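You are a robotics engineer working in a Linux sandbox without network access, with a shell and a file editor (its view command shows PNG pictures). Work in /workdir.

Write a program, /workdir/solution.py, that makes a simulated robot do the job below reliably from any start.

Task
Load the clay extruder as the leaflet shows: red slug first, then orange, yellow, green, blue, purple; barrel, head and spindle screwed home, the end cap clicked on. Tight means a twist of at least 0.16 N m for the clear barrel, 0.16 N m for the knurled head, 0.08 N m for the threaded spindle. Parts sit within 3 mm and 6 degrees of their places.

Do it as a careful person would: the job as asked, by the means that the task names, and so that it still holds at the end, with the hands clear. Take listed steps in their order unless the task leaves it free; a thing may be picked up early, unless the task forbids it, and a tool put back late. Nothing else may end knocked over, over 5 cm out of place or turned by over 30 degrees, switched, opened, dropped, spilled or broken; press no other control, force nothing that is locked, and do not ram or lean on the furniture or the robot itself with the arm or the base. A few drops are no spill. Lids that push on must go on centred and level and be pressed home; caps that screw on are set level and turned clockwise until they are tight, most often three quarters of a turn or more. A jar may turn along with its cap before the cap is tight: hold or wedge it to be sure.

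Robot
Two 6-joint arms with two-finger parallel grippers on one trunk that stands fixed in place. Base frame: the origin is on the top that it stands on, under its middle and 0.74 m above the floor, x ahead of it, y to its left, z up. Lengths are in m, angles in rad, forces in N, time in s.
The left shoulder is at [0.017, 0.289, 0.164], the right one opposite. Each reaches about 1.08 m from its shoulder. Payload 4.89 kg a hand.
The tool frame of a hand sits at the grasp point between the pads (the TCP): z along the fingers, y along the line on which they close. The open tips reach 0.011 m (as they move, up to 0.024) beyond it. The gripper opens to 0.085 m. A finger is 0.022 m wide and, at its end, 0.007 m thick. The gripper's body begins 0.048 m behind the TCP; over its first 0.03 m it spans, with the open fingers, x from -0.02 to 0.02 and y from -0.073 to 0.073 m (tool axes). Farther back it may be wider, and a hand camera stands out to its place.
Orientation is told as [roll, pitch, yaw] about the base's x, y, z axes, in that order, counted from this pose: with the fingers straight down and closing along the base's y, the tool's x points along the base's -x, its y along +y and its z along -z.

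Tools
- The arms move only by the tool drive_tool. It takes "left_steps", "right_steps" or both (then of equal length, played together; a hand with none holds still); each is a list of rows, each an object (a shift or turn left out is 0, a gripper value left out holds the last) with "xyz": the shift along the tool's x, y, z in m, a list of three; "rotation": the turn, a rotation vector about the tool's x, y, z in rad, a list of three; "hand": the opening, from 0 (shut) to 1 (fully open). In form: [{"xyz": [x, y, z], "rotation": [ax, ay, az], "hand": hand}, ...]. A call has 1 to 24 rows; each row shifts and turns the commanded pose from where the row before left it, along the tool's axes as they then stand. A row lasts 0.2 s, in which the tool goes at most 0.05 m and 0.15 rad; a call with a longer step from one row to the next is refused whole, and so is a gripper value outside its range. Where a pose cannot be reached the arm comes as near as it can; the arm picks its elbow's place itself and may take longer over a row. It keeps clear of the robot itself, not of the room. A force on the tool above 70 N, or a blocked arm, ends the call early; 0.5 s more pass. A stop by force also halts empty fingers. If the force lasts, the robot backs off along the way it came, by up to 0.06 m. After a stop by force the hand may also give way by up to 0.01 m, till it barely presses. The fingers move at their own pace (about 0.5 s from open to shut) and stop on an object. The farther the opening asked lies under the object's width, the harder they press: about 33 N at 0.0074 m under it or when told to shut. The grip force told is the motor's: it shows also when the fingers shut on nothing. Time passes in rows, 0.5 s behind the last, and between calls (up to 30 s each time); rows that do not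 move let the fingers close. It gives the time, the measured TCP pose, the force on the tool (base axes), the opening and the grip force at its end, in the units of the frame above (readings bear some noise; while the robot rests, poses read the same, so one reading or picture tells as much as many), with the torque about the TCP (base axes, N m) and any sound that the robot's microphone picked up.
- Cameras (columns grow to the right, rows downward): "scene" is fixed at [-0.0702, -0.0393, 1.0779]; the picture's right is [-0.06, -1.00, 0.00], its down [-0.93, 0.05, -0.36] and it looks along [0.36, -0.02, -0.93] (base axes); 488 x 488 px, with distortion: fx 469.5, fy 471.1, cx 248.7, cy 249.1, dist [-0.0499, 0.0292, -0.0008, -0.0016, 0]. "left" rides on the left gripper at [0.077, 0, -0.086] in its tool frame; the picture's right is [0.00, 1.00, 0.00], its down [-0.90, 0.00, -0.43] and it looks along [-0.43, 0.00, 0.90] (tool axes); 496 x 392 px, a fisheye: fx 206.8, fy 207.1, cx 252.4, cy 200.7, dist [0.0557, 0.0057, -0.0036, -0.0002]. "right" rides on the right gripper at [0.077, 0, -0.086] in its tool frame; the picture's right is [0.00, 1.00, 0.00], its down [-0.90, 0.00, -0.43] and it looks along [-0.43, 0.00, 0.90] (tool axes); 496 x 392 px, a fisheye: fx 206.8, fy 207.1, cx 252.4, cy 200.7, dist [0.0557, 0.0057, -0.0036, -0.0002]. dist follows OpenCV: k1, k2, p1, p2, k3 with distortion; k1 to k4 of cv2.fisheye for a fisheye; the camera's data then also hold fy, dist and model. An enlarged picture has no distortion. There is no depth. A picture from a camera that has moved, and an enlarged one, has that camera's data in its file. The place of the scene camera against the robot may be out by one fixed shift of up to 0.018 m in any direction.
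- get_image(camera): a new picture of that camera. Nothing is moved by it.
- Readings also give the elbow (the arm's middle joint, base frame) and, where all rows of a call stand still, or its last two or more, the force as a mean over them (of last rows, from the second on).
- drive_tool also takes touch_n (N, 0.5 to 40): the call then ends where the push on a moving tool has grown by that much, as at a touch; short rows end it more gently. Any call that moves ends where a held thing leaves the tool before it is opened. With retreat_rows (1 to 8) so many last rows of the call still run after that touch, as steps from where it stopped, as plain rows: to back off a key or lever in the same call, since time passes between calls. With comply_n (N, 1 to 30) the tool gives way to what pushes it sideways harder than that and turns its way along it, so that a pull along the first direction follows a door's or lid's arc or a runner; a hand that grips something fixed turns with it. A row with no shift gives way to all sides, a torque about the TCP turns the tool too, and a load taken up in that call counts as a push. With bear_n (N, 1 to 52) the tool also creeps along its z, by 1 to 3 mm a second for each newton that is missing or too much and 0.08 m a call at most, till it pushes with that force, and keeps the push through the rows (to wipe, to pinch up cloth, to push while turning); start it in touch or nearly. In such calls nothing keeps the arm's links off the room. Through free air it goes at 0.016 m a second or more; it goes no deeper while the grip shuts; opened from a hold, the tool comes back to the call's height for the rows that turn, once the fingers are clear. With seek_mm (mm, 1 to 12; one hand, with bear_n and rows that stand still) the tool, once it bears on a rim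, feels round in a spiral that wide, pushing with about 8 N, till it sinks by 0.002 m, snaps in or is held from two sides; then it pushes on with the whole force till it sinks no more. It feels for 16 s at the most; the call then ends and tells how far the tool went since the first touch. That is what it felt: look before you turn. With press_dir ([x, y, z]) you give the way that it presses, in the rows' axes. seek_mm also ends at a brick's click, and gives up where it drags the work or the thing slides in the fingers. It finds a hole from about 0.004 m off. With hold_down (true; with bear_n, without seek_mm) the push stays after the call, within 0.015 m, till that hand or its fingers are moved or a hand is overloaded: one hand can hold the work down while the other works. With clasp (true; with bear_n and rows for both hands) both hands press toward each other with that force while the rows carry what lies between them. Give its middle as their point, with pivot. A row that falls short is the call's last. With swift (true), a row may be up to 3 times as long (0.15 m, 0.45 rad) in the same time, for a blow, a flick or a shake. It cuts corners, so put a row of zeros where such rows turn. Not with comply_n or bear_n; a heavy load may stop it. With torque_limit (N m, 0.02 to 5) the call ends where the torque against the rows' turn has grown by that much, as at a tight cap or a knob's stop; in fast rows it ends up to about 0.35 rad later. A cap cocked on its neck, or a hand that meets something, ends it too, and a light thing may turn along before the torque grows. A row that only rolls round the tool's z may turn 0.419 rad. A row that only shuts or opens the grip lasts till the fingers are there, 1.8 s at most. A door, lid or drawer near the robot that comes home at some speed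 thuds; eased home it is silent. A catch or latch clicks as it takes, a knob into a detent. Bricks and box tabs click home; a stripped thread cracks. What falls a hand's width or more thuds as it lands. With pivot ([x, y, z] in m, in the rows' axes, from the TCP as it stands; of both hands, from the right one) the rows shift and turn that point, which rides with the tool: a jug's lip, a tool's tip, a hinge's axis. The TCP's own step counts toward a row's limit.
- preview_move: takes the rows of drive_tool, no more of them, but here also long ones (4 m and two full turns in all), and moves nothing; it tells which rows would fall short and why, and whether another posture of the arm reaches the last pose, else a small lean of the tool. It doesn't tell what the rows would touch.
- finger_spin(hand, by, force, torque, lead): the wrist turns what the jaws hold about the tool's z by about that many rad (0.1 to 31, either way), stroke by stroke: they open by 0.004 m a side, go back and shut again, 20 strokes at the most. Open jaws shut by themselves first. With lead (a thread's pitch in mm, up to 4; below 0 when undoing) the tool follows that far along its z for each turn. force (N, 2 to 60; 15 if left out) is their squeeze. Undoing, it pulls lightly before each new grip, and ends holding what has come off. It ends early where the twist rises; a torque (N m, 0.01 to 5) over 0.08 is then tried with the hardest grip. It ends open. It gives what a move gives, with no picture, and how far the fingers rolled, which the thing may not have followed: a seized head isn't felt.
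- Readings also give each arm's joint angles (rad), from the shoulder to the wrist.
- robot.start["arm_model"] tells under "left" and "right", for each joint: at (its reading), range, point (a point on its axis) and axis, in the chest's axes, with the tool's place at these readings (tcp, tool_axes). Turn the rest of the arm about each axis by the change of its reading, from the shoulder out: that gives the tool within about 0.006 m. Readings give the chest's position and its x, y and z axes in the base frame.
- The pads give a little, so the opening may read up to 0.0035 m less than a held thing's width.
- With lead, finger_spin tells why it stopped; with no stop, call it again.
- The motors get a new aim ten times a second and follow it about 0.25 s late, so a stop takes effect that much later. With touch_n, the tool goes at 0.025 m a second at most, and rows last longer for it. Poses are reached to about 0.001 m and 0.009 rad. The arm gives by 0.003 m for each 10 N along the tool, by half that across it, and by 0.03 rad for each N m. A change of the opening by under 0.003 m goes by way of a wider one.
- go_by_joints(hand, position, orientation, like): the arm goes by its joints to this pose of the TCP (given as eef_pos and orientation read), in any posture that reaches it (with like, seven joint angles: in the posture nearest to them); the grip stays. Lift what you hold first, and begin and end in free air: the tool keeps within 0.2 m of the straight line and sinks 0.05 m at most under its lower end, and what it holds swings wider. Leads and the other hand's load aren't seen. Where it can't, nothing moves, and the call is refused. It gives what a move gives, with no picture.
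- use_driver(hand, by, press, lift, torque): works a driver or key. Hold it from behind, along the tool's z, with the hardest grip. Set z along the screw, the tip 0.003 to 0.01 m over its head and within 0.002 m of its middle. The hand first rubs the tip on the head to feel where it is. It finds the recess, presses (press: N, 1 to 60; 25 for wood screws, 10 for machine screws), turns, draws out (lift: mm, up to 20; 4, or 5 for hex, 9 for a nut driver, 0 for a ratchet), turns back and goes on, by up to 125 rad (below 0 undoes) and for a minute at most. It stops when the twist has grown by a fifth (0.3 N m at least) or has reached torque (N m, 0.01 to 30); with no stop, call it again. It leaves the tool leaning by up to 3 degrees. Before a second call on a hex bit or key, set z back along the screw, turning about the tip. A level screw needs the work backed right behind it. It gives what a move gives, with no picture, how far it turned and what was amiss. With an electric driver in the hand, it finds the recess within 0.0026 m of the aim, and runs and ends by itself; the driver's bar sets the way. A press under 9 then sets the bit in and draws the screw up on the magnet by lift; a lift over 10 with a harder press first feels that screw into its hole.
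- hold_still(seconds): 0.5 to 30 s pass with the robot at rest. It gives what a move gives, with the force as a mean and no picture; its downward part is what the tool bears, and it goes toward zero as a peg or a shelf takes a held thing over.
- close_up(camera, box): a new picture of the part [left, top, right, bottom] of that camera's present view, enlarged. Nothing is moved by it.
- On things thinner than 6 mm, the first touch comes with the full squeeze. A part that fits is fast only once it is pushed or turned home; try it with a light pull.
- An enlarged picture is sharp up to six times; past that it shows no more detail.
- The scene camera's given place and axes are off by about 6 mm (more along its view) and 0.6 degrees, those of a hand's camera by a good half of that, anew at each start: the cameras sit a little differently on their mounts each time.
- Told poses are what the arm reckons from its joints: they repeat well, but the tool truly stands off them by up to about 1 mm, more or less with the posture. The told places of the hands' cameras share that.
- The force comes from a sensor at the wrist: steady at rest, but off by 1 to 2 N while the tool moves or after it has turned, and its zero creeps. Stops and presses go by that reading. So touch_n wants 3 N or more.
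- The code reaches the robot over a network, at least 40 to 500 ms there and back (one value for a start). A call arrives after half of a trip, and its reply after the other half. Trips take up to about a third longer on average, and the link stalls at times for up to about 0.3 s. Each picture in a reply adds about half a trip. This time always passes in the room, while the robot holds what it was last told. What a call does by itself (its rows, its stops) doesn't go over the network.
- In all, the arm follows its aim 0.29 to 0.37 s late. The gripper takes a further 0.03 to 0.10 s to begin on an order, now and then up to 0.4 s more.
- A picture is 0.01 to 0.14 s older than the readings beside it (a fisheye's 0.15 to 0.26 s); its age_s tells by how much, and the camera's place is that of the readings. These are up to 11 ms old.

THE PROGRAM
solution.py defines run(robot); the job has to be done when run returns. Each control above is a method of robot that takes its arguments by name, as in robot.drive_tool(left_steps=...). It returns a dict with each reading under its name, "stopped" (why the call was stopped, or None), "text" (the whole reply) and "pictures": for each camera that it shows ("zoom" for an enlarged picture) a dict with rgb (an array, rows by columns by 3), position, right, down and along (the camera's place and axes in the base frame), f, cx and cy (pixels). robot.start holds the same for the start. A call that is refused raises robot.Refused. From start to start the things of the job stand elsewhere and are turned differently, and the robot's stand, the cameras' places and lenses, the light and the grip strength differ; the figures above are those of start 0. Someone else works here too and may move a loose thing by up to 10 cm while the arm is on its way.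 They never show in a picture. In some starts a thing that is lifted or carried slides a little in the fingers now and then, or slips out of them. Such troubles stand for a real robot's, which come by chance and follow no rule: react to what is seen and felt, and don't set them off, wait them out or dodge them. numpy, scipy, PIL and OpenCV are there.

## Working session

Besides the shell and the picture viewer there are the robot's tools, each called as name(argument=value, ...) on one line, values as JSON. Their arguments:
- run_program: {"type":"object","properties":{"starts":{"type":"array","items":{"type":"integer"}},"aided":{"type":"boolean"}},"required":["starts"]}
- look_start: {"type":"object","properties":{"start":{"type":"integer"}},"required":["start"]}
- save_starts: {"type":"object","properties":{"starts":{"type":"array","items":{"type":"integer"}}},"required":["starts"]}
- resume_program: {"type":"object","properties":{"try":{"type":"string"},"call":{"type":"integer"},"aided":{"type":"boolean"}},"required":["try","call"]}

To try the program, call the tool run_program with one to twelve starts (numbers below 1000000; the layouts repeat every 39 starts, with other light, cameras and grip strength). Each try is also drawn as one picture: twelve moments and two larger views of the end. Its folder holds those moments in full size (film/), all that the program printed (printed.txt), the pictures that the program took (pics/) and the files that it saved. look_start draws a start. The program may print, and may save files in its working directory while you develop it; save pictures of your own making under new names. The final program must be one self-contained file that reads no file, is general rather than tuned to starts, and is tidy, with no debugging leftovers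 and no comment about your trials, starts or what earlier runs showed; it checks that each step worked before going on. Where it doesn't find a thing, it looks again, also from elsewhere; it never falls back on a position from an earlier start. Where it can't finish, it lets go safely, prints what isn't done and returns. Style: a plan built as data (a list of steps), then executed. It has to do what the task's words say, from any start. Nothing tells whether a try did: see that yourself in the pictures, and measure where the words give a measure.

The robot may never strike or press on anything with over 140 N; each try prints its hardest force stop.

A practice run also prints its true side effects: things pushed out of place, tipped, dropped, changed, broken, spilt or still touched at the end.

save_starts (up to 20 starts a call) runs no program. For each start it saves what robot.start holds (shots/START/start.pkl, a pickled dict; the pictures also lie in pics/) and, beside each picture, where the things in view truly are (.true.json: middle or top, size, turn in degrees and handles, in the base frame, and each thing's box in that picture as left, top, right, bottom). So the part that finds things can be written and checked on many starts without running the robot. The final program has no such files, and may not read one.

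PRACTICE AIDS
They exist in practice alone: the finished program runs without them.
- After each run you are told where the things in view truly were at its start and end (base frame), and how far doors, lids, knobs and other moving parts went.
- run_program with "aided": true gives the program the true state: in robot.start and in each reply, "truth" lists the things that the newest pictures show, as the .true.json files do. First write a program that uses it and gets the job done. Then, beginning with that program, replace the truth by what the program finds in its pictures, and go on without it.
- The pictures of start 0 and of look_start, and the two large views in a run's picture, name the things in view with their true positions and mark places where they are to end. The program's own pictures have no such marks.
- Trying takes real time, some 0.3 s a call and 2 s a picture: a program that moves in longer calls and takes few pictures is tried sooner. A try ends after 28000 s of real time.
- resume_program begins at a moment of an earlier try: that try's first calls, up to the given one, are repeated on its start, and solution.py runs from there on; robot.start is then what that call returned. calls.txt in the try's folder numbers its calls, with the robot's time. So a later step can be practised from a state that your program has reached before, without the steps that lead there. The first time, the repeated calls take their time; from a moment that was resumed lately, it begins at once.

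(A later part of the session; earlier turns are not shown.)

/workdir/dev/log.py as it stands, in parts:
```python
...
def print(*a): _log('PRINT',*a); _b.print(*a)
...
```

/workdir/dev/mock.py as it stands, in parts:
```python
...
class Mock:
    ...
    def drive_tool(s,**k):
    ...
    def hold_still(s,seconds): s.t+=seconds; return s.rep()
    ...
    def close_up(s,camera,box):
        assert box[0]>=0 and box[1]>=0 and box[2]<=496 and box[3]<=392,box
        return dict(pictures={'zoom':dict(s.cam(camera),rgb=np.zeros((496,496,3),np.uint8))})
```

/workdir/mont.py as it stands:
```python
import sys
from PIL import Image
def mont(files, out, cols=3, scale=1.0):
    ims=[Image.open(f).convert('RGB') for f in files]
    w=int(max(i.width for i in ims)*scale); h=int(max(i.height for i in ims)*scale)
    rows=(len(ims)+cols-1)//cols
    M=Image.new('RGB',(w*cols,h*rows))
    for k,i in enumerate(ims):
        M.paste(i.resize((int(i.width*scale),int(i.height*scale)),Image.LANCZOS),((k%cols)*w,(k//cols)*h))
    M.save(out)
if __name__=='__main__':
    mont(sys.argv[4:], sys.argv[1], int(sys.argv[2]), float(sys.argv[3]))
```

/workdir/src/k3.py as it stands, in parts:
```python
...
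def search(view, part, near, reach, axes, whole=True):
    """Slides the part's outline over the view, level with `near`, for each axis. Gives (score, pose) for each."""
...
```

```bash
cd /workdir && cat src/k2.py src/k4.py; cat dev/log.py
```

```text
def camera_axes(picture):
    return np.array([picture[way] for way in ('right', 'down', 'along')])

class View:
    """An enlarged picture of a hand camera, with its pose corrected for how the camera sits on its mount."""

    def __init__(self, picture, told, mount, cast):
        red, green, blue = np.moveaxis(np.log(cv2.GaussianBlur(np.float32(picture['rgb']), (0, 0), 1.0) + 15), -1, 0)
        self.tones = np.dstack([(red + green + blue) / 3, red - green, blue - green]) - cast
        self.focal, self.middle = picture['f'], np.array([picture['cx'], picture['cy']])
        self.told = told
        self.correct(mount)

    def correct(self, mount):
        self.position = self.told[0] + mount[:3] @ self.told[1]
        self.axes = turn(mount[3:]).T @ self.told[1]

    def project(self, points):
        seen = (points - self.position) @ self.axes.T
        return self.middle + self.focal * seen[..., :2] / np.maximum(seen[..., 2:], 1e-3)

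    def rays(self, pixels):
        flat = (pixels - self.middle) / self.focal
        return unit(np.concatenate([flat, np.ones(flat.shape[:-1] + (1,))], -1) @ self.axes)

    def sample(self, image, points):
        """The image's values where these points (rows by columns) appear; NaN outside the picture."""
        pixels = self.project(points).astype(np.float32)
        return cv2.remap(image, pixels, None, cv2.INTER_LINEAR, borderValue=(np.nan,) * 4)

class Eye:
    """The camera on an arm's hand."""

    def __init__(self, arm):
        self.arm, self.mount, self.cast = arm, np.zeros(6), np.zeros(3, np.float32)
        self.lens = arm.robot.get_image(camera=arm.hand)['pictures'][arm.hand]
        self.axes_in_tool = camera_axes(self.lens) @ arm.pose[1]

    def shoot(self, target, span):
        """An enlarged picture of what lies within `span` of the target."""
        self.arm.call('hold_still', seconds=0.5)
        place, axes = self.arm.pose
        seen = self.axes_in_tool @ ((target - place) @ axes - CAMERA_IN_TOOL)
        angle = np.arctan2(np.hypot(*seen[:2]), seen[2])
        bent = angle * (1 + self.lens['dist'][0] * angle ** 2)
        middle = np.array([self.lens['cx'], self.lens['cy']]) + self.lens['f'] * bent * unit(seen[:2] + 1e-9)
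        half = int(np.clip(self.lens['f'] * np.arctan(span / np.linalg.norm(seen)), 30, 150))
        column, row = np.clip(middle, half, np.array(self.lens['rgb'].shape[1::-1]) - half).astype(int).tolist()
        box = [column - half, row - half, column + half, row + half]
        picture = self.arm.robot.close_up(camera=self.arm.hand, box=box)['pictures']['zoom']
        ways = camera_axes(picture)
        return View(picture, (place + ways.T @ self.axes_in_tool @ CAMERA_IN_TOOL, ways), self.mount, self.cast)

    def aim(self, target, distance, slant=0.0, yaw=None, ignore=(), shun=()):
        """Takes the camera to where it has a free view of the target, about `slant` off the vertical."""
        arm = self.arm
        yaws, slants, offs, farther = grid(YAWS, [-0.9, -0.65, -0.4, -0.2, 0.0, 0.2, 0.4], [0.0, 0.2, 0.4], [1, 1.4])
        axes, sight = tool_axes(yaws, offs - slants), tool_axes(yaws, -slants)[..., 2]
        cameras = target - distance * farther[:, None] * sight
        places = cameras - axes @ CAMERA_IN_TOOL
        q = arm.chain.inverse(places, axes)
        spare = arm.clearance(q)
        way = target - np.linspace(0.02, distance, 14)[:, None] * sight[:, None]
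        free = np.minimum(arm.room.distance(way, ('table', 'unseen', *ignore)).min(1),
                          gap_between(np.insert(way, 3, 0.0, -1), arm.chain.spheres(q, arm.load)[0]) - 0.08 * distance)
        cost = 2 * np.abs(np.abs(slants) - slant) + 0.5 * np.abs(offs - slants) + farther
        cost += 100 * np.clip(0.014 - free, 0, None)
        if yaw is not None:
            cost += 1 - np.cos(yaws - yaw)
        for view in shun:
            cost += 10 * np.clip(0.35 - np.linalg.norm(unit(target - view.position) - sight, axis=1), 0, None)
        for _, i in arm.ranked(places, axes, cost, spare):
            if arm.route(arm.aim, (places[i], axes[i])):
                return arm.travel(places[i], axes[i])
        raise Trouble('no place to look from')

def park(robot, arm):
    """Raises both hands and folds the other arm away behind its own base."""
    idle = Arm(robot, 'left', arm.room)
    for each in (arm, idle):
        each.shift(np.r_[each.aim[0][:2], 0.42], stride=0.04)
    folded = np.array([idle.joints[0], -0.55, 1.85, 1.3, np.pi / 2, 0.0])
    for q in (folded, np.r_[-2.7, folded[1:]], np.array([-2.7, -0.05, 1.5, 1.45, np.pi / 2, 0.0])):
        if not idle.follow(np.linspace(idle.joints, q, 60)):
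            raise Trouble('the idle arm stopped on its way')
    root, fore, _ = idle.chain.spheres(idle.joints, idle.shape())
    balls = np.vstack([root[0, [1, 2, 3, 4, 6, 8, 10, 12, 14, 16, 19, 20, 22]], fore[0, [2, 4]]])
    arm.room.solids['idle arm'] = lambda points: ball_distance(points, balls) - 0.008

SURVEY = np.array([[0.42, -0.42, 0], [0.24, -0.44, 0], [0.12, -0.18, 0], [0.41, -0.09, 0], [0.41, 0.22, 0],
                   [0.13, 0.16, 0]])
SOCKET_TOP = 0.062

class Bench:
    """What is known of the table: the fixtures, the loose parts and where the camera sits."""

    def __init__(self, arm, eye):
        self.arm, self.eye, self.solids = arm, eye, arm.room.solids
        self.poses, self.overview, self.socket, self.stand_yaw = {}, [], None, 0.0

    def note(self, part, pose):
        self.poses[part] = pose
        self.solids[part.name] = lambda points: part.distance(pose, points) - 0.001

    def forget(self, part):
        self.poses.pop(part, None)
        self.solids.pop(part.name, None)

    def survey(self, slant=0.0, yaw=0.0):
        self.overview = []
        for spot in SURVEY:
            self.eye.aim(spot, 0.42, slant, yaw)
            self.overview.append((self.eye.shoot(spot, 0.2), spot))
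        tints = np.concatenate([view.tones[::4, ::4, 1:].reshape(-1, 2) for view, _ in self.overview])
        cast = np.float32([0, *(np.median(tints, 0) - COLOURS['wood'])])
        self.eye.cast = self.eye.cast + cast
        for view, _ in self.overview:
            view.tones -= cast

    def find_fixtures(self):
        """Finds the extruder's stand, the tile and the leaflet in the overview."""
        step = 0.002
        level = np.dstack(np.meshgrid(np.arange(0.0, 0.7, step), np.arange(-0.6, 0.4, step), 0.004, indexing='ij'))
        other, light = [], []
        for view, _ in self.overview:
            wood = likeness(view, 'wood')
            other.append(view.sample(1 - wood, level))
            light.append(view.sample(np.float32(view.tones[..., 0] > np.median(view.tones[wood > 0.5, 0])), level))
        other = np.nan_to_num(np.fmin.reduce(other))
        dark = 1 - np.nan_to_num(np.fmax.reduce(light))

        def rectangle(layer, back, front, side, yaws):
            around = [(back - 0.015, back, -side, side), (front, front + 0.015, -side, side),
                      (back, front, -side - 0.015, -side), (back, front, side, side + 0.015)]
            return find_shape(layer, step, [(back, front, -side, side)], around, yaws)

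        few = np.radians(np.arange(-20, 21, 2))
        stand = rectangle(other * dark * (level[..., 0] > 0.11), -0.039, 0.056, 0.06, few)
        tile = rectangle(other * (1 - dark), -0.0575, 0.0575, 0.085, np.radians(np.arange(-90, 90, 3)))
        leaflet = find_shape(other, step, [(0.0, 0.04, -0.21, 0.21)],
                             [(-0.025, 0.0, -0.25, 0.25), (0.0, 0.03, -0.26, -0.22), (0.0, 0.03, 0.22, 0.26)], few)
        if min(stand[0], leaflet[0]) < 0.35:
            raise Trouble('the stand or the leaflet was not found')
        self.socket, self.stand_yaw = level[stand[1]] * [1, 1, 0] + SOCKET_TOP * UP, stand[2]
        edge, back = level[leaflet[1]], turn(UP * leaflet[2])[:, 0]
        self.solids['leaflet'] = lambda points: np.maximum(
            box_distance(points, edge + 0.1 * back, [0.105, 0.22, 0.27], leaflet[2]),
            (points - edge) @ (0.45 * UP - 0.893 * back) - 0.01)
        self.solids['wall'] = lambda points: edge[0] + 0.19 - points[..., 0]
        if tile[0] > 0.35:
            self.solids['tile'] = lambda points: box_distance(points, level[tile[1]] * [1, 1, 0],
                                                              [0.0575, 0.085, 0.0055], tile[2])
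        self.solids['plate'] = lambda points: box_distance(self.on_stand(points), [0.0085, 0, 0], [0.0475, 0.06, 0.0075])
        self.solids['stand'] = lambda points: np.minimum(
            box_distance(self.on_stand(points), [0.0105, 0, 0], [0.037, 0.023, 0.051]),
            post_distance(points, self.socket, 0.015, SOCKET_TOP))

    def ground(self, point):
        """The height of what a thing at this place stands on."""
        return max([0.0] + [top for name, top in (('tile', 0.006), ('plate', 0.008))
                            if name in self.solids and self.solids[name](point * [1, 1, 0]) < 0.005])

    def keep_high(self, wanted):
        """Bars the room that a standing barrel or spindle may take up, while their places are not known."""
        self.solids.pop('unseen', None)
        if wanted:
            self.solids['unseen'] = lambda points: np.maximum(
                points[..., 2] - 0.125, -post_distance(points, self.arm.chain.base, 0.27, 1.0))

    @contextmanager
    def foreseeing(self, top):
        """For planning: the room as it will be once the stack on the stand is this high."""
        self.solids['stack'] = lambda points: post_distance(points, self.socket, 0.026, top)
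        try:
            yield
        finally:
            del self.solids['stack']

    def explore(self):
        self.keep_high(True)
        self.solids['leaflet'] = lambda points: box_distance(points, [0.6, 0.0, 0.0], [0.22, 1.0, 0.27])
        self.solids['wall'] = lambda points: 0.63 - points[..., 0]
        self.survey()
        self.find_fixtures()
        self.calibrate()

    def on_stand(self, points):
        return (points - self.socket * [1, 1, 0]) @ turn(UP * self.stand_yaw)

    def calibrate(self):
        """Looks at the socket from several sides, which tells both where it is and how the camera sits."""
        views = []
        for distance, slant, yaw in ((0.28, 0.0, 0.0), (0.15, 0.4, 0.0), (0.15, 0.0, 1.6), (0.28, 0.4, 1.6),
                                     (0.15, 0.4, -1.6), (0.15, 0.0, -1.6)):
            self.eye.aim(self.socket, distance, slant, yaw, ignore=('stand',))
            views.append(self.eye.shoot(self.socket, 0.035))
        self.fit_mount(views)

    def fit_mount(self, taken):
        views, pixels = [], []
        for view in taken:
            _, pose = search(view, SOCKET, self.socket, 0.015, [UP], whole=False)[0]
            pose, fit = refine(SOCKET, pose, [view], [0.002, 0.002, 0.004, 0.001], whole=False)
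            if fit[0, FACE] > 0.4:
                views.append(view)
                pixels.append(view.project(pose.face))
        if len(views) < 4:
            raise Trouble('the socket was not found')
        spread = np.repeat([0.003, 0.006, 0.01], [3, 3, 2])

        def misfit(x):
            socket, off = self.socket + np.r_[x[6:] * spread[6:], 0], []
            for view, pixel in zip(views, pixels):
                view.correct(x[:6] * spread[:6])
                off.append((view.project(socket) - pixel) / view.focal * np.linalg.norm(socket - view.position))
            return np.r_[np.ravel(off) / 0.00025, x]

        result = least_squares(misfit, np.zeros(8), loss='soft_l1', f_scale=2)
        self.eye.mount = result.x[:6] * spread[:6]
        self.socket = self.socket + np.r_[result.x[6:] * spread[6:], 0]
        for view, _ in self.overview:
            view.correct(self.eye.mount)

import json as _json, time as _time, builtins as _b
np.set_printoptions(precision=4, suppress=True, linewidth=200)
_L=open('log.txt','w'); _S={}
def _log(*a):
    _L.write('%6.1f '%_S['t']+' '.join(str(x) for x in a)+'\n'); _L.flush()
_TN={'die':'brass die','barrel':'clear barrel','piston':'white piston','head':'knurled head','spindle':'threaded spindle','end cap':'teal end cap'}
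def _brief(rep):
    skip=('t:','left_','right_','chest','right joints','left joints','stops so')
    return ' | '.join(l for l in rep['text'].split('\n') if not l.startswith(skip)).replace('the commanded pose now lies on the row\'s line, as far along as the tool got','').replace('the force on the tool changed by as much as was asked','TOUCH').replace('(right hand)','')
class _Spy:
    def __init__(self,robot):
        self.r=robot; self.start=robot.start; self.Refused=robot.Refused; _S.update(t=0.0,truth={},pic=0,call=0,fresh={})
    def __getattr__(self,n):
        f=getattr(self.r,n)
        def g(**k):
            rep=f(**k); _S['t']=rep.get('t',_S['t']); _S['call']+=1
            if rep.get('pictures'):
                _S['pic']+=1; _S['fresh']={t['name']:t for t in rep.get('truth',[])}
                for t in rep.get('truth',[]):
                    o=_S['truth'].get(t['name'])
                    if o and np.linalg.norm(np.subtract(o['centre'],t['centre']))>0.002 and _S.get('part')!=t['name']: _log('   MOVED',t['name'],o['centre'],'->',t['centre'],t['tilt'])
                    _S['truth'][t['name']]=t
            elif n!='hold_still' and (rep['stopped'] or n!='drive_tool' or 'seek_mm' in k or 'heard' in rep['text']):
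                _log('   call',_S['call'],n,np.array(rep['right_eef_pos']),'F',rep['right_wrist_force'],'op',rep['right_opening'],_brief(rep)[:330])
            return rep
        return g
def _true(part):
    t=_S['fresh'].get(_TN.get(part.name,part.name.replace(' slug',' clay slug')))
    return t
def _cmp(part,pose):
    t=_true(part)
    if not t or pose is None: return ''
    c=pose.face+pose.axis*(max(h for _,_,h in part.body)+0.001*(part is PISTON)-part.height)/2
    return 'err %s tilt %d/%d z %s'%((1000*(c-t['centre'])).round(1),np.degrees(pose.tilt),t['tilt'],t['foot_top_z'])
def _wrap(cls,name,after):
    f=getattr(cls,name)
    def g(self,*a,**k):
        r=f(self,*a,**k); after(self,r,*a,**k); return r
    setattr(cls,name,g)
_M=open('meta.txt','w')
def _sh(s,v,*a): _M.write(_json.dumps(dict(k=_S['pic'],pos=v.told[0].tolist(),tcp=s.arm.pose[0].tolist(),R=s.arm.pose[1].tolist(),truth=_S['fresh']))+'\n'); _M.flush()
_wrap(Eye,'shoot',_sh)
def _ex(s,r,part,lead): _log('  examine',part.name,'pic',_S['pic'],'q %.2f'%r[0],r[1].face,_cmp(part,r[1]))
def _gl(s,r,part,pose,**k): _log('  glance',part.name,'pic',_S['pic'],'q %.2f'%r[0],'moved',(1000*(r[1].face-pose.face)@s.bench.arm.pose[1]).round(1),'before',_cmp(part,pose),'| after',_cmp(part,r[1])[:24])
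def _pk(s,r,part): _S['part']=_TN.get(part.name,part.name.replace(' slug',' clay slug')); _log('  picked',part.name,'call',_S['call'],'square',r,'held',s.held.face,'lean %.3f'%s.lean,'op',s.arm.opening,'F',s.arm.reading['right_wrist_force'])
_wrap(Finder,'examine',_ex); _wrap(Finder,'glance',_gl); _wrap(Hand,'pick',_pk)
_wrap(Hand,'set_down',lambda s,r,*a:_log('  set down call',_S['call'],s.arm.pose[0]))
_wrap(Fitter,'prepare',lambda s,r:_log('prepared',s.bench.socket,s.eye.mount,{p.name:q.face[:2].round(2).tolist() for p,q in s.bench.poses.items()}))
_wrap(Fitter,'lower',lambda s,r,step:_log('  lowered call',_S['call'],'face-rests %.1f'%(1000*(s.hand.carried.face[2]-step.rests)),'xy',(1000*(s.hand.carried.face-s.centre))[:2].round(1)))
_wrap(Fitter,'inspect',lambda s,r,step:_log('  inspect',step.part.name,'pic',_S['pic'],*(('q %.2f'%r[0],'off',(1000*(r[1].face-s.centre-step.home*UP)).round(1),_cmp(step.part,r[1]),(_true(step.part) or {}).get('centre')) if isinstance(r,tuple) else (r,_true(step.part)))))
_wrap(Fitter,'perform',lambda s,r,step:_log('DONE',step.part.name,'call',_S['call'],'cpu %.0f'%_time.process_time()))
def print(*a): _log('PRINT',*a); _b.print(*a)
_run=run
def run(robot):
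    _run(_Spy(robot))
```

```bash
cd /workdir && tail -12 runs/025_start1/log.txt | cut -c1-420; echo; tail -12 runs/025_start9/log.txt | cut -c1-420
```

```text
 107.7   examine barrel pic 15 q 0.87 [ 0.0339 -0.1296  0.113 ] err [ 1.4 -0.1  1.5] tilt 1/0 z [0.0, 0.111]
 118.0   examine spindle pic 17 q 0.71 [ 0.3312 -0.2404  0.0882] err [-1.  -0.  -0.3] tilt 2/0 z [0.006, 0.109]
 118.0 prepared [ 0.2605 -0.0498  0.062 ] [ 0.0002 -0.0013 -0.0086 -0.0033  0.001  -0.0006] {'head': [0.2, 0.08], 'piston': [0.38, 0.23], 'blue slug': [0.15, -0.09], 'barrel': [0.03, -0.13], 'purple slug': [0.39, -0.08], 'die': [0.36, 0.11], 'red slug': [0.15, -0.3], 'end cap': [0.08, 0.1], 'hand wheel': [0.42, -0.17], 'yellow slug': [0.12, -0.15], 'orange slug': [0.25, -0.44], 'green slug': [0.52, -0.29], 'seal ring
 129.8   examine red slug pic 19 q 0.89 [ 0.1498 -0.2976  0.0151] err [-0.   0.2  0.5] tilt 21/23 z [-0.001, 0.019]
 136.6   glance red slug pic 20 q 0.90 moved [ 0.  -0.1  0. ] before err [-0.   0.2  0.5] tilt 21/23 z [-0.001, 0.019] | after err [0.  0.1 0.5] tilt 2
 141.6    call 68 drive_tool [ 0.1515 -0.2867  0.0313] F [0.5, -1.1, 0.4] op 0.0368 stopped in row 3 : TOUCH; 

 160.5   glance orange slug pic 29 q 0.91 moved [ 0.7 -0.2 -0.3] before err [-0.4 -0.7  0.6] tilt 39/40 z [-0.002, 0.023] | after err [-1.2 -0.8  0.6] til
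 168.2   picked orange slug call 98 square False held [-0.0016  0.      0.0178] lean 0.343 op 0.0211 F [-0.1, 0.1, -0.8]
 174.8    call 100 drive_tool [ 0.2047 -0.1214  0.0311] F [-0.3, 0.3, 0.6] op 0.0211 stopped in row 14 : TOUCH; 
 177.6   set down call 102 [ 0.2212 -0.1262  0.0784]
 184.3   examine blue slug pic 31 q 0.92 [ 0.1036 -0.2249  0.0123] err [-0.4  0.3  0.3] tilt 1/0 z [0.0, 0.012]
 189.4   glance blue slug pic 32 q 0.97 moved [-0.4  0.  -0.1] before err [-0.4  0.1  0. ] tilt 0/0 z [0.0, 0.012] | after err [-0.3  0.5  0. ] til
 197.0   picked blue slug call 117 square False held [-0.0015 -0.      0.0179] lean 0.347 op 0.0211 F [-0.2, -0.1, -0.9]
 202.7    call 119 drive_tool [ 0.1019 -0.1546  0.0294] F [0.2, 0.6, 1.0] op 0.0211 stopped in row 15 : TOUCH; 
 205.5   set down call 121 [ 0.1058 -0.138   0.0761]
 212.2   examine purple slug pic 34 q 0.93 [ 0.2548 -0.1364  0.0121] err [-0.3 -0.5  0.1] tilt 0/0 z [0.0, 0.012]
 216.6   glance purple slug pic 35 q 0.95 moved [ 0.1  0.1 -0. ] before err [-0.2 -0.4  0. ] tilt 0/0 z [0.0, 0.012] | after err [-0.3 -0.4  0. ] til
 221.6    call 134 drive_tool [ 0.255  -0.1365  0.0304] F [-0.3, 0.2, 1.4] op 0.0367 stopped in row 3 : TOUCH; 
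```

```bash
cd /workdir && ls runs/025_start1 runs/025_start1/pics | head -40; tail -8 runs/025_start1/calls.txt | cut -c1-600; tail -5 runs/025_start9/calls.txt | cut -c1-600
```

```text
runs/025_start1:
calls.txt
film
film.png
log.txt
meta.txt
pics
printed.txt
solution.py

runs/025_start1/pics:
000_left.json
000_left.png
000_right.json
000_right.png
000_scene.json
000_scene.png
009_right.json
009_right.png
013_zoom.json
013_zoom.png
017_zoom.json
017_zoom.png
021_zoom.json
021_zoom.png
024_zoom.json
024_zoom.png
028_zoom.json
028_zoom.png
032_zoom.json
032_zoom.png
036_zoom.json
036_zoom.png
040_zoom.json
040_zoom.png
044_zoom.json
044_zoom.png
047_zoom.json
047_zoom.png
052_zoom.json
61 129.8 s hold_still
62 130.2 s close_up
63 133.1 s drive_tool
64 135.3 s drive_tool
65 136.6 s hold_still
66 137.0 s close_up
67 139.8 s drive_tool
68 141.6 s drive_tool
130 216.6 s hold_still
131 216.7 s close_up
132 219.1 s drive_tool
133 220.0 s drive_tool
134 221.6 s drive_tool
```

```bash
cd /workdir && ls runs/025_start1/pics | tail -8; ls runs/025_start9/pics | tail -6; ls runs/025_start1/film; python3 mont.py tmp/a.png 3 0.6 runs/025_start1/pics/062_zoom.png runs/025_start1/pics/066_zoom.png $(ls runs/025_start1/film/* | tail -1) runs/025_start9/pics/131_zoom.png $(ls runs/025_start9/pics/*zoom.png | tail -2 | head -1) $(ls runs/025_start9/film/* | tail -1)
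```

```text
071_zoom.json
071_zoom.png
075_zoom.json
075_zoom.png
078_zoom.json
078_zoom.png
083_zoom.json
083_zoom.png
145_zoom.json
145_zoom.png
148_zoom.json
148_zoom.png
153_zoom.json
153_zoom.png
00_0s.png
01_12s.png
02_19s.png
03_29s.png
04_43s.png
05_54s.png
06_60s.png
07_76s.png
08_108s.png
09_124s.png
10_133s.png
11_142s.pngTraceback (most recent call last):
  File "/workdir/mont.py", line 12, in <module>
    mont(sys.argv[4:], sys.argv[1], int(sys.argv[2]), float(sys.argv[3]))
    ~~~~^^^^^^^^^^^^^^^^^^^^^^^^^^^^^^^^^^^^^^^^^^^^^^^^^^^^^^^^^^^^^^^^^
  File "/workdir/mont.py", line 4, in mont
    ims=[Image.open(f).convert('RGB') for f in files]
         ~~~~~~~~~~^^^
    fp = builtins.open(filename, "rb")
FileNotFoundError: [Errno 2] No such file or directory: 'runs/025_start1/pics/062_zoom.png'
```

```bash
cd /workdir && python3 mont.py tmp/a.png 3 0.6 runs/025_start1/pics/083_zoom.png runs/025_start1/pics/078_zoom.png runs/025_start1/film/11_142s.png runs/025_start9/pics/153_zoom.png runs/025_start9/pics/148_zoom.png $(ls runs/025_start9/film/* | tail -1)
```

```text
(no output)
```

View /workdir/tmp/a.png

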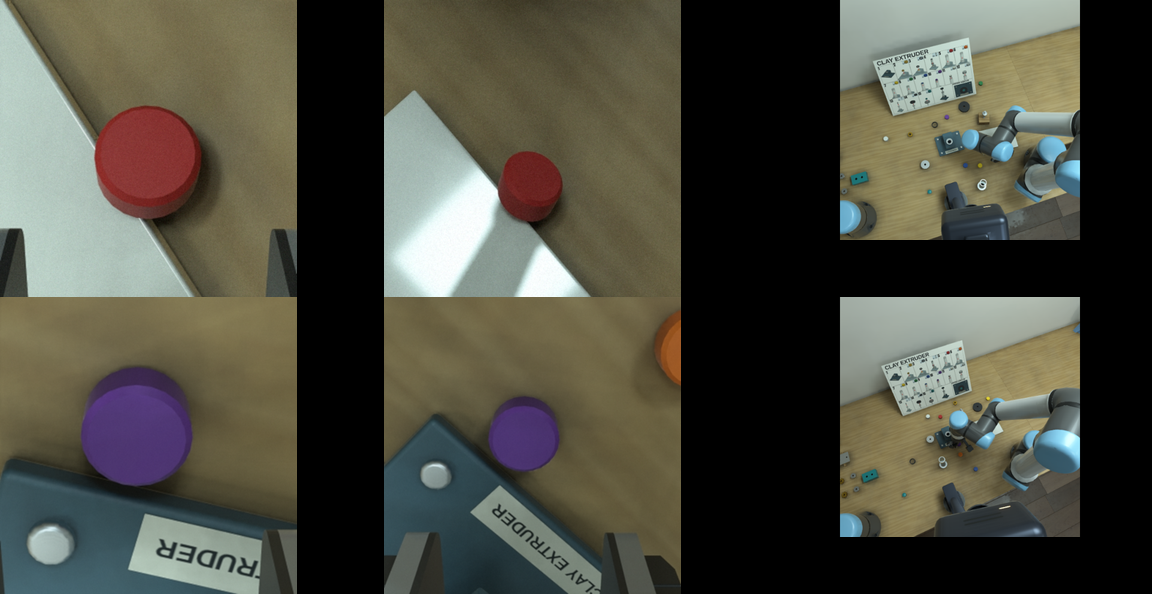

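```bash
cd /workdir && cat > solution.py <<'E'
import numpy as np
def run(robot):
    r=robot.start
    print(r['right_eef_pos'], r['right_orientation'], r['right_wrist_force'], r['right_torque'])
    for k in range(11):
        r=robot.drive_tool(right_steps=[{'xyz':[0,0,0.001]},{},{}])
        print(k, r['right_eef_pos'], r['right_wrist_force'], r['right_torque'], r['stopped'])
        if np.linalg.norm(r['right_wrist_force'])>9: break
    robot.hold_still(seconds=0.5)
    robot.close_up(camera='right', box=[150,150,350,350])
E
```

```text
(no output)
```

resume_program(try="025_start9", call=133, aided=true)

```text
start 9: the program ran to its end; ended at 236 s after 13 calls; force stops 0; side effects: none; picture: runs/026_start9/film.png
truly, at the start (base frame, m): brass die middle [0.488, -0.215, 0.006], turned -69.0 degrees; seal ring middle [0.268, 0.116, 0.004], turned 165.0 degrees; red clay slug middle [0.442, -0.106, 0.006], turned 1.0 degrees; orange clay slug middle [0.264, -0.062, 0.011], turned 99.0 degrees; yellow clay slug middle [0.437, -0.399, 0.006], turned -46.0 degrees; green clay slug middle [0.343, -0.37, 0.01], turned 131.0 degrees; blue clay slug middle [0.104, -0.225, 0.006], turned -23.0 degrees; purple clay slug middle [0.255, -0.136, 0.006], turned 60.0 degrees; white piston middle [0.469, -0.043, 0.008], turned 151.0 degrees; hand wheel middle [0.412, -0.32, 0.006], turned 73.0 degrees; clear barrel middle [0.186, -0.02, 0.056], turned -130.0 degrees; knurled head middle [0.337, -0.008, 0.011], turned 42.0 degrees; threaded spindle middle [0.39, -0.209, 0.058], turned -97.0 degrees; teal end cap middle [0.128, 0.206, 0.008], turned 53.0 degrees; extruder leaflet middle [0.624, -0.13, 0.133], turned -91.0 degrees; drilled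 pine block middle [0.39, -0.209, 0.018], turned -97.0 degrees
truly, at the end (base frame, m): brass die middle [0.488, -0.215, 0.006], turned -69.0 degrees; seal ring middle [0.268, 0.116, 0.004], turned 165.0 degrees; red clay slug middle [0.442, -0.106, 0.006], turned 1.0 degrees; orange clay slug middle [0.201, -0.12, 0.006], turned 102.0 degrees; yellow clay slug middle [0.437, -0.399, 0.006], turned -46.0 degrees; green clay slug middle [0.343, -0.37, 0.01], turned 131.0 degrees; blue clay slug middle [0.1, -0.159, 0.006], turned -24.0 degrees; purple clay slug middle [0.255, -0.136, 0.006], turned 60.0 degrees; white piston middle [0.469, -0.043, 0.008], turned 151.0 degrees; hand wheel middle [0.412, -0.32, 0.006], turned 73.0 degrees; clear barrel middle [0.186, -0.02, 0.056], turned -130.0 degrees; knurled head middle [0.337, -0.008, 0.011], turned 42.0 degrees; threaded spindle middle [0.39, -0.209, 0.058], turned -97.0 degrees; teal end cap middle [0.128, 0.206, 0.008], turned 53.0 degrees; drilled pine block middle [0.39, -0.209, 0.018], turned -97.0 degrees; white glazed tile middle [0.28, -0.3, 0.003], turned -90.0 degrees
[0.2551, -0.1366, 0.0397] [-0.002, 0.0, 0.258] [-0.2, 0.4, 0.0] [-0.07, -0.03, 0.0]
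0 [0.2551, -0.1367, 0.0385] [-0.2, 0.1, -0.4] [-0.03, -0.03, 0.0] None
1 [0.255, -0.1366, 0.0375] [0.0, -0.2, -0.2] [0.02, -0.01, 0.0] None
2 [0.255, -0.1367, 0.0364] [-0.1, -0.2, -0.1] [0.01, -0.03, 0.0] None
3 [0.255, -0.1367, 0.0364] [-0.5, 0.1, -0.2] [-0.03, -0.09, 0.0] None
4 [0.255, -0.1366, 0.0354] [0.0, 0.1, 0.2] [-0.03, -0.01, 0.0] None
5 [0.2549, -0.1365, 0.0344] [0.0, 0.1, -0.2] [-0.03, -0.02, 0.01] None
6 [0.2551, -0.1367, 0.0334] [-0.3, 0.3, -0.6] [-0.05, -0.04, 0.01] None
7 [0.2549, -0.1365, 0.0323] [0.1, 0.2, 0.1] [-0.02, 0.01, 0.01] None
8 [0.255, -0.1364, 0.0314] [-0.1, -0.1, -0.4] [0.0, -0.02, 0.0] None
9 [0.2552, -0.1364, 0.0305] [-0.4, 0.4, 0.7] [-0.05, -0.07, 0.01] None
10 [0.2551, -0.1363, 0.0304] [-2.0, 0.3, 5.4] [-0.15, -0.11, -0.01] None
```

resume_program(try="025_start1", call=67, aided=true)

```text
start 1: the program ran to its end; ended at 159 s after 13 calls; force stops 0; side effects: none; picture: runs/027_start1/film.png
truly, at the start (base frame, m): brass die middle [0.364, 0.114, 0.006], turned 26.0 degrees; seal ring middle [0.377, -0.01, 0.004], turned 129.0 degrees; red clay slug middle [0.152, -0.298, 0.009], turned 87.0 degrees; orange clay slug middle [0.253, -0.436, 0.006], turned 64.0 degrees; yellow clay slug middle [0.125, -0.152, 0.006], turned 129.0 degrees; green clay slug middle [0.518, -0.289, 0.006], turned 54.0 degrees; blue clay slug middle [0.145, -0.089, 0.006], turned -102.0 degrees; purple clay slug middle [0.396, -0.076, 0.006], turned 83.0 degrees; white piston middle [0.377, 0.228, 0.008], turned 106.0 degrees; hand wheel middle [0.422, -0.172, 0.006], turned -80.0 degrees; clear barrel middle [0.034, -0.129, 0.056], turned -43.0 degrees; knurled head middle [0.202, 0.084, 0.011], turned 71.0 degrees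; threaded spindle middle [0.331, -0.24, 0.058], turned -105.0 degrees; teal end cap middle [0.081, 0.098, 0.008], turned -154.0 degrees; extruder leaflet middle [0.572, -0.043, 0.133], turned -91.0 degrees; drilled pine block middle [0.331, -0.24, 0.018], turned -105.0 degrees
truly, at the end (base frame, m): brass die middle [0.364, 0.114, 0.006], turned 26.0 degrees; seal ring middle [0.377, -0.01, 0.004], turned 129.0 degrees; red clay slug middle [0.152, -0.298, 0.009], turned 87.0 degrees; orange clay slug middle [0.253, -0.436, 0.006], turned 64.0 degrees; yellow clay slug middle [0.125, -0.152, 0.006], turned 129.0 degrees; green clay slug middle [0.518, -0.289, 0.006], turned 54.0 degrees; blue clay slug middle [0.145, -0.089, 0.006], turned -102.0 degrees; purple clay slug middle [0.396, -0.076, 0.006], turned 83.0 degrees; white piston middle [0.377, 0.228, 0.008], turned 106.0 degrees; hand wheel middle [0.422, -0.172, 0.006], turned -80.0 degrees; clear barrel middle [0.034, -0.129, 0.056], turned -43.0 degrees; knurled head middle [0.202, 0.084, 0.011], turned 71.0 degrees; threaded spindle middle [0.331, -0.24, 0.058], turned -105.0 degrees; teal end cap middle [0.081, 0.098, 0.008], turned -154.0 degrees; white glazed tile middle [0.219, -0.271, 0.003], turned -94.0 degrees; drilled pine block middle [0.331, -0.24, 0.018], turned -105.0 degrees
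[0.1521, -0.2817, 0.038] [-0.383, 0.551, 0.698] [0.0, 1.3, 0.2] [-0.12, 0.01, 0.03]
0 [0.1517, -0.2826, 0.0373] [0.5, 0.5, -0.1] [-0.07, 0.05, -0.02] None
1 [0.1514, -0.2825, 0.0362] [1.3, 0.5, 0.6] [0.0, 0.13, -0.08] None
2 [0.1512, -0.2836, 0.036] [0.6, -0.2, -0.4] [-0.01, 0.07, -0.04] None
3 [0.1513, -0.2835, 0.0349] [0.3, 0.0, -0.3] [-0.02, 0.03, -0.02] None
4 [0.1518, -0.2848, 0.0341] [0.4, -0.5, -0.1] [0.05, 0.05, -0.03] None
5 [0.1515, -0.2858, 0.0329] [0.7, 0.3, 0.4] [0.0, 0.08, -0.04] None
6 [0.1515, -0.2858, 0.0329] [1.3, 0.2, 0.4] [0.01, 0.14, -0.09] None
7 [0.1511, -0.2869, 0.0319] [0.4, -0.2, 0.2] [0.04, 0.04, -0.03] None
8 [0.1512, -0.2866, 0.0313] [0.3, -0.5, 2.2] [0.07, 0.04, -0.01] None
9 [0.1512, -0.2868, 0.0312] [1.1, 1.0, 4.1] [0.17, 0.09, -0.06] None
10 [0.1513, -0.2869, 0.0311] [1.2, 3.2, 7.5] [0.27, 0.15, -0.12] None
```

```bash
cd /workdir && cat > dev/stat.py <<'E'
import re,sys,glob,collections,numpy as np
num=r'[-\d. e]+'
rows=collections.defaultdict(list); ins=collections.defaultdict(list); low=collections.defaultdict(list); spin=collections.defaultdict(list)
for d in sorted(sum([glob.glob(f'runs/{p}_*') for p in sys.argv[1:]],[])):
    try: L=open(d+'/log.txt').read().split('\n')
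    except: continue
    held=None
    for l in L:
        m=re.search(r'picked (.*?) call',l)
        if m: held=m[1]
        m=re.search(r'glance (.*?) pic (\d+) q ([\d.]+) moved \[(%s)\] before err \[(%s)\] tilt (\d+)/(\d+)'%(num,num),l)
        if m and held==m[1]: rows[m[1].split()[-1]].append((d[5:],m[2],float(m[3]),*map(float,m[4].split()),*map(float,m[5].split()),int(m[7])))
        if 'set down' in l or 'DONE' in l: held=None
        m=re.search(r'inspect (.*?) pic (\d+) q ([\d.]+) off \[(%s)\]'%num,l)
        if m: ins[m[1]].append((float(m[3]),*map(float,m[4].split())))
        m=re.search(r'face-rests ([-\d.]+)',l)
        if m: low[held].append(float(m[1]))
np.set_printoptions(precision=1,suppress=True,linewidth=200)
for k,v in rows.items():
    a=np.array([r[2:] for r in v]); print('inhand %-8s n%d q %.2f..%.2f'%(k,len(v),a[:,0].min(),a[:,0].max()),'moved',a[:,1:4].min(0),a[:,1:4].max(0),'true',a[:,4:7].min(0),a[:,4:7].max(0),'tilt',a[:,7].max())
    for r in v:
        if max(map(abs,r[6:9]))>1.6 or r[9]>1: print('      ',r)
for k,v in ins.items():
    a=np.array(v); print('inspect %-12s q %.2f..%.2f'%(k,a[:,0].min(),a[:,0].max()),a[:,1:].min(0),a[:,1:].max(0),'rest',min(low[k]),max(low[k]))
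E
python3 dev/stat.py 024 025; grep -h finger_spin runs/025_start{2,15}/log.txt | cut -c1-330
```

```text
inhand die      n12 q 0.77..0.85 moved [-1.  -0.2 -0. ] [ 0.3  0.4 -0. ] true [-0.8 -1.2 -0.5] [1.4 0.4 0.8] tilt 1.0
inhand ring     n12 q 0.62..0.79 moved [-0.8 -0.4 -0.1] [-0.   0.3 -0. ] true [-0.6 -0.8 -0.9] [1.2 0.8 0.4] tilt 0.0
inhand barrel   n12 q 0.72..0.88 moved [-0.8 -0.3 -0.1] [0.6 0.2 0.1] true [-1.  -0.8 -0.6] [1.  0.9 0.7] tilt 0.0
inhand slug     n72 q 0.60..0.92 moved [-0.6 -1.8 -0. ] [ 1.8  1.4 -0. ] true [-1.3 -1.8 -0.8] [1.7 1.3 0.7] tilt 1.0
       ('024_start0', '63', 0.66, 0.3, -0.7, 0.0, 1.7, -1.2, 0.1, 0)
       ('024_start0', '75', 0.68, 0.9, -0.5, 0.0, -0.1, -1.8, 0.6, 0)
inhand piston   n12 q 0.35..0.57 moved [-1.2 -3.6  0. ] [3.2 2.4 0. ] true [-1.2 -1.8 -0.4] [1.1 0.6 0.3] tilt 1.0
       ('024_start0', '81', 0.35, 3.2, -3.6, 0.0, 0.4, -1.8, -0.0, 1)
inhand head     n12 q 0.73..0.82 moved [-0.7 -0.3 -0.1] [1.3 0.9 0. ] true [-0.6 -1.9 -1. ] [0.8 0.7 0.6] tilt 1.0
       ('024_start0', '87', 0.77, 1.1, 0.2, 0.0, -0.4, -1.9, 0.1, 1)
inhand spindle  n12 q 0.36..0.53 moved [-0.6 -2.4  0. ] [1.8 0.8 0. ] true [-0.6 -0.6 -0.7] [0.9 1.1 3.2] tilt 1.0
       ('025_start15', '99', 0.37, 1.8, 0.2, 0.0, -0.0, 0.1, 3.2, 0)
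inhand wheel    n12 q 0.57..0.72 moved [-0.6 -3.  -0.1] [1.4 0.9 0.1] true [-1.  -0.7 -0.8] [0.9 1.2 0.7] tilt 0.0
inhand cap      n12 q 0.60..0.75 moved [-0.6 -0.4  0. ] [1.1 1.1 0. ] true [-0.7 -2.6 -0.7] [0.7 0.8 0.4] tilt 1.0
       ('024_start0', '114', 0.61, 1.1, 0.2, 0.0, 0.7, -2.6, 0.3, 1)
inspect die          q 0.87..0.94 [-0.5 -0.9 -2.2] [0.5 0.3 1. ] rest -0.5 1.8
inspect seal ring    q 0.74..0.83 [-1.2 -0.9 -2.5] [0.6 0.6 0.1] rest -0.3 0.1
inspect barrel       q 0.80..0.89 [-0.4 -0.9 -0.5] [0.8 0.3 1.5] rest 0.2 0.8
inspect red slug     q 0.70..0.92 [-0.8 -0.8 -2.1] [0.6 0.5 0.5] rest -0.7 1.1
inspect orange slug  q 0.70..0.88 [-0.8 -0.8 -2.4] [0.5 0.6 0.3] rest -1.0 1.0
inspect yellow slug  q 0.76..0.89 [-0.8 -0.9 -2.1] [0.3 1.  0.5] rest -1.2 0.7
inspect green slug   q 0.70..0.88 [-0.6 -0.8 -1.9] [0.7 0.2 0.7] rest -0.7 0.9
inspect blue slug    q 0.65..0.77 [-0.7 -0.4 -8.3] [0.6 1.  0.2] rest -0.7 0.7
inspect purple slug  q 0.55..0.59 [-0.7 -0.9 -7.2] [0.6 0.7 0. ] rest -0.8 0.7
inspect piston       q 0.65..0.80 [-0.8 -1.3 -2.5] [1.  1.3 0.7] rest -0.7 0.9
inspect head         q 0.78..0.93 [-0.1 -0.7 -1.3] [0.7 0.2 1.1] rest -0.5 0.8
inspect spindle      q 0.55..0.74 [-0.3 -1.2 -3.2] [ 1.2  0.1 -0.2] rest -0.5 3.1
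inspect hand wheel   q 0.70..0.82 [-0.5 -0.7 -2.5] [ 0.5  0.6 -0.1] rest -0.6 0.0
inspect end cap      q 0.81..0.82 [-0.4 -0.3 -3.5] [ 0.3  0.4 -0.5] rest -0.8 0.6
 407.4    call 189 finger_spin [ 0.3104 -0.1     0.1582] F [-2.0, 4.2, 0.3] op 0.0433 fingers rolled: 18.605 | strokes: 8 | stopped: the twist at the wrist rose to the torque asked for
 872.6    call 457 finger_spin [ 0.3101 -0.1001  0.1808] F [-2.5, 3.7, -0.3] op 0.0575 fingers rolled: 18.692 | strokes: 8 | stopped: the twist at the wrist rose to the torque asked for
 980.6    call 490 finger_spin [ 0.3103 -0.1001  0.2568] F [-1.9, 3.7, 0.2] op 0.0328 fingers rolled: 17.802 | strokes: 7
1002.1    call 491 finger_spin [ 0.3103 -0.1003  0.2564] F [2.0, -2.3, 0.0] op 0.0336 fingers rolled: 0.681 | strokes: 2 | stopped: the twist at the wrist rose to the torque asked for
 427.9    call 214 finger_spin [ 0.2597 -0.0496  0.1584] F [3.2, -0.8, -1.8] op 0.0425 fingers rolled: 18.867 | strokes: 8 | stopped: the twist at the wrist rose to the torque asked for
 860.8    call 480 finger_spin [ 0.2597 -0.0498  0.1812] F [3.7, -0.7, -3.0] op 0.0568 fingers rolled: 17.802 | strokes: 7
 884.1    call 481 finger_spin [ 0.2596 -0.0496  0.1809] F [-1.8, 0.7, 1.1] op 0.0561 fingers rolled: 0.663 | strokes: 2 | stopped: the twist at the wrist rose to the torque asked for
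1009.4    call 517 finger_spin [ 0.2593 -0.0502  0.2597] F [4.6, -0.7, -3.5] op 0.0337 fingers rolled: 18.204 | strokes: 8 | stopped: the twist at the wrist rose to the torque asked for
```

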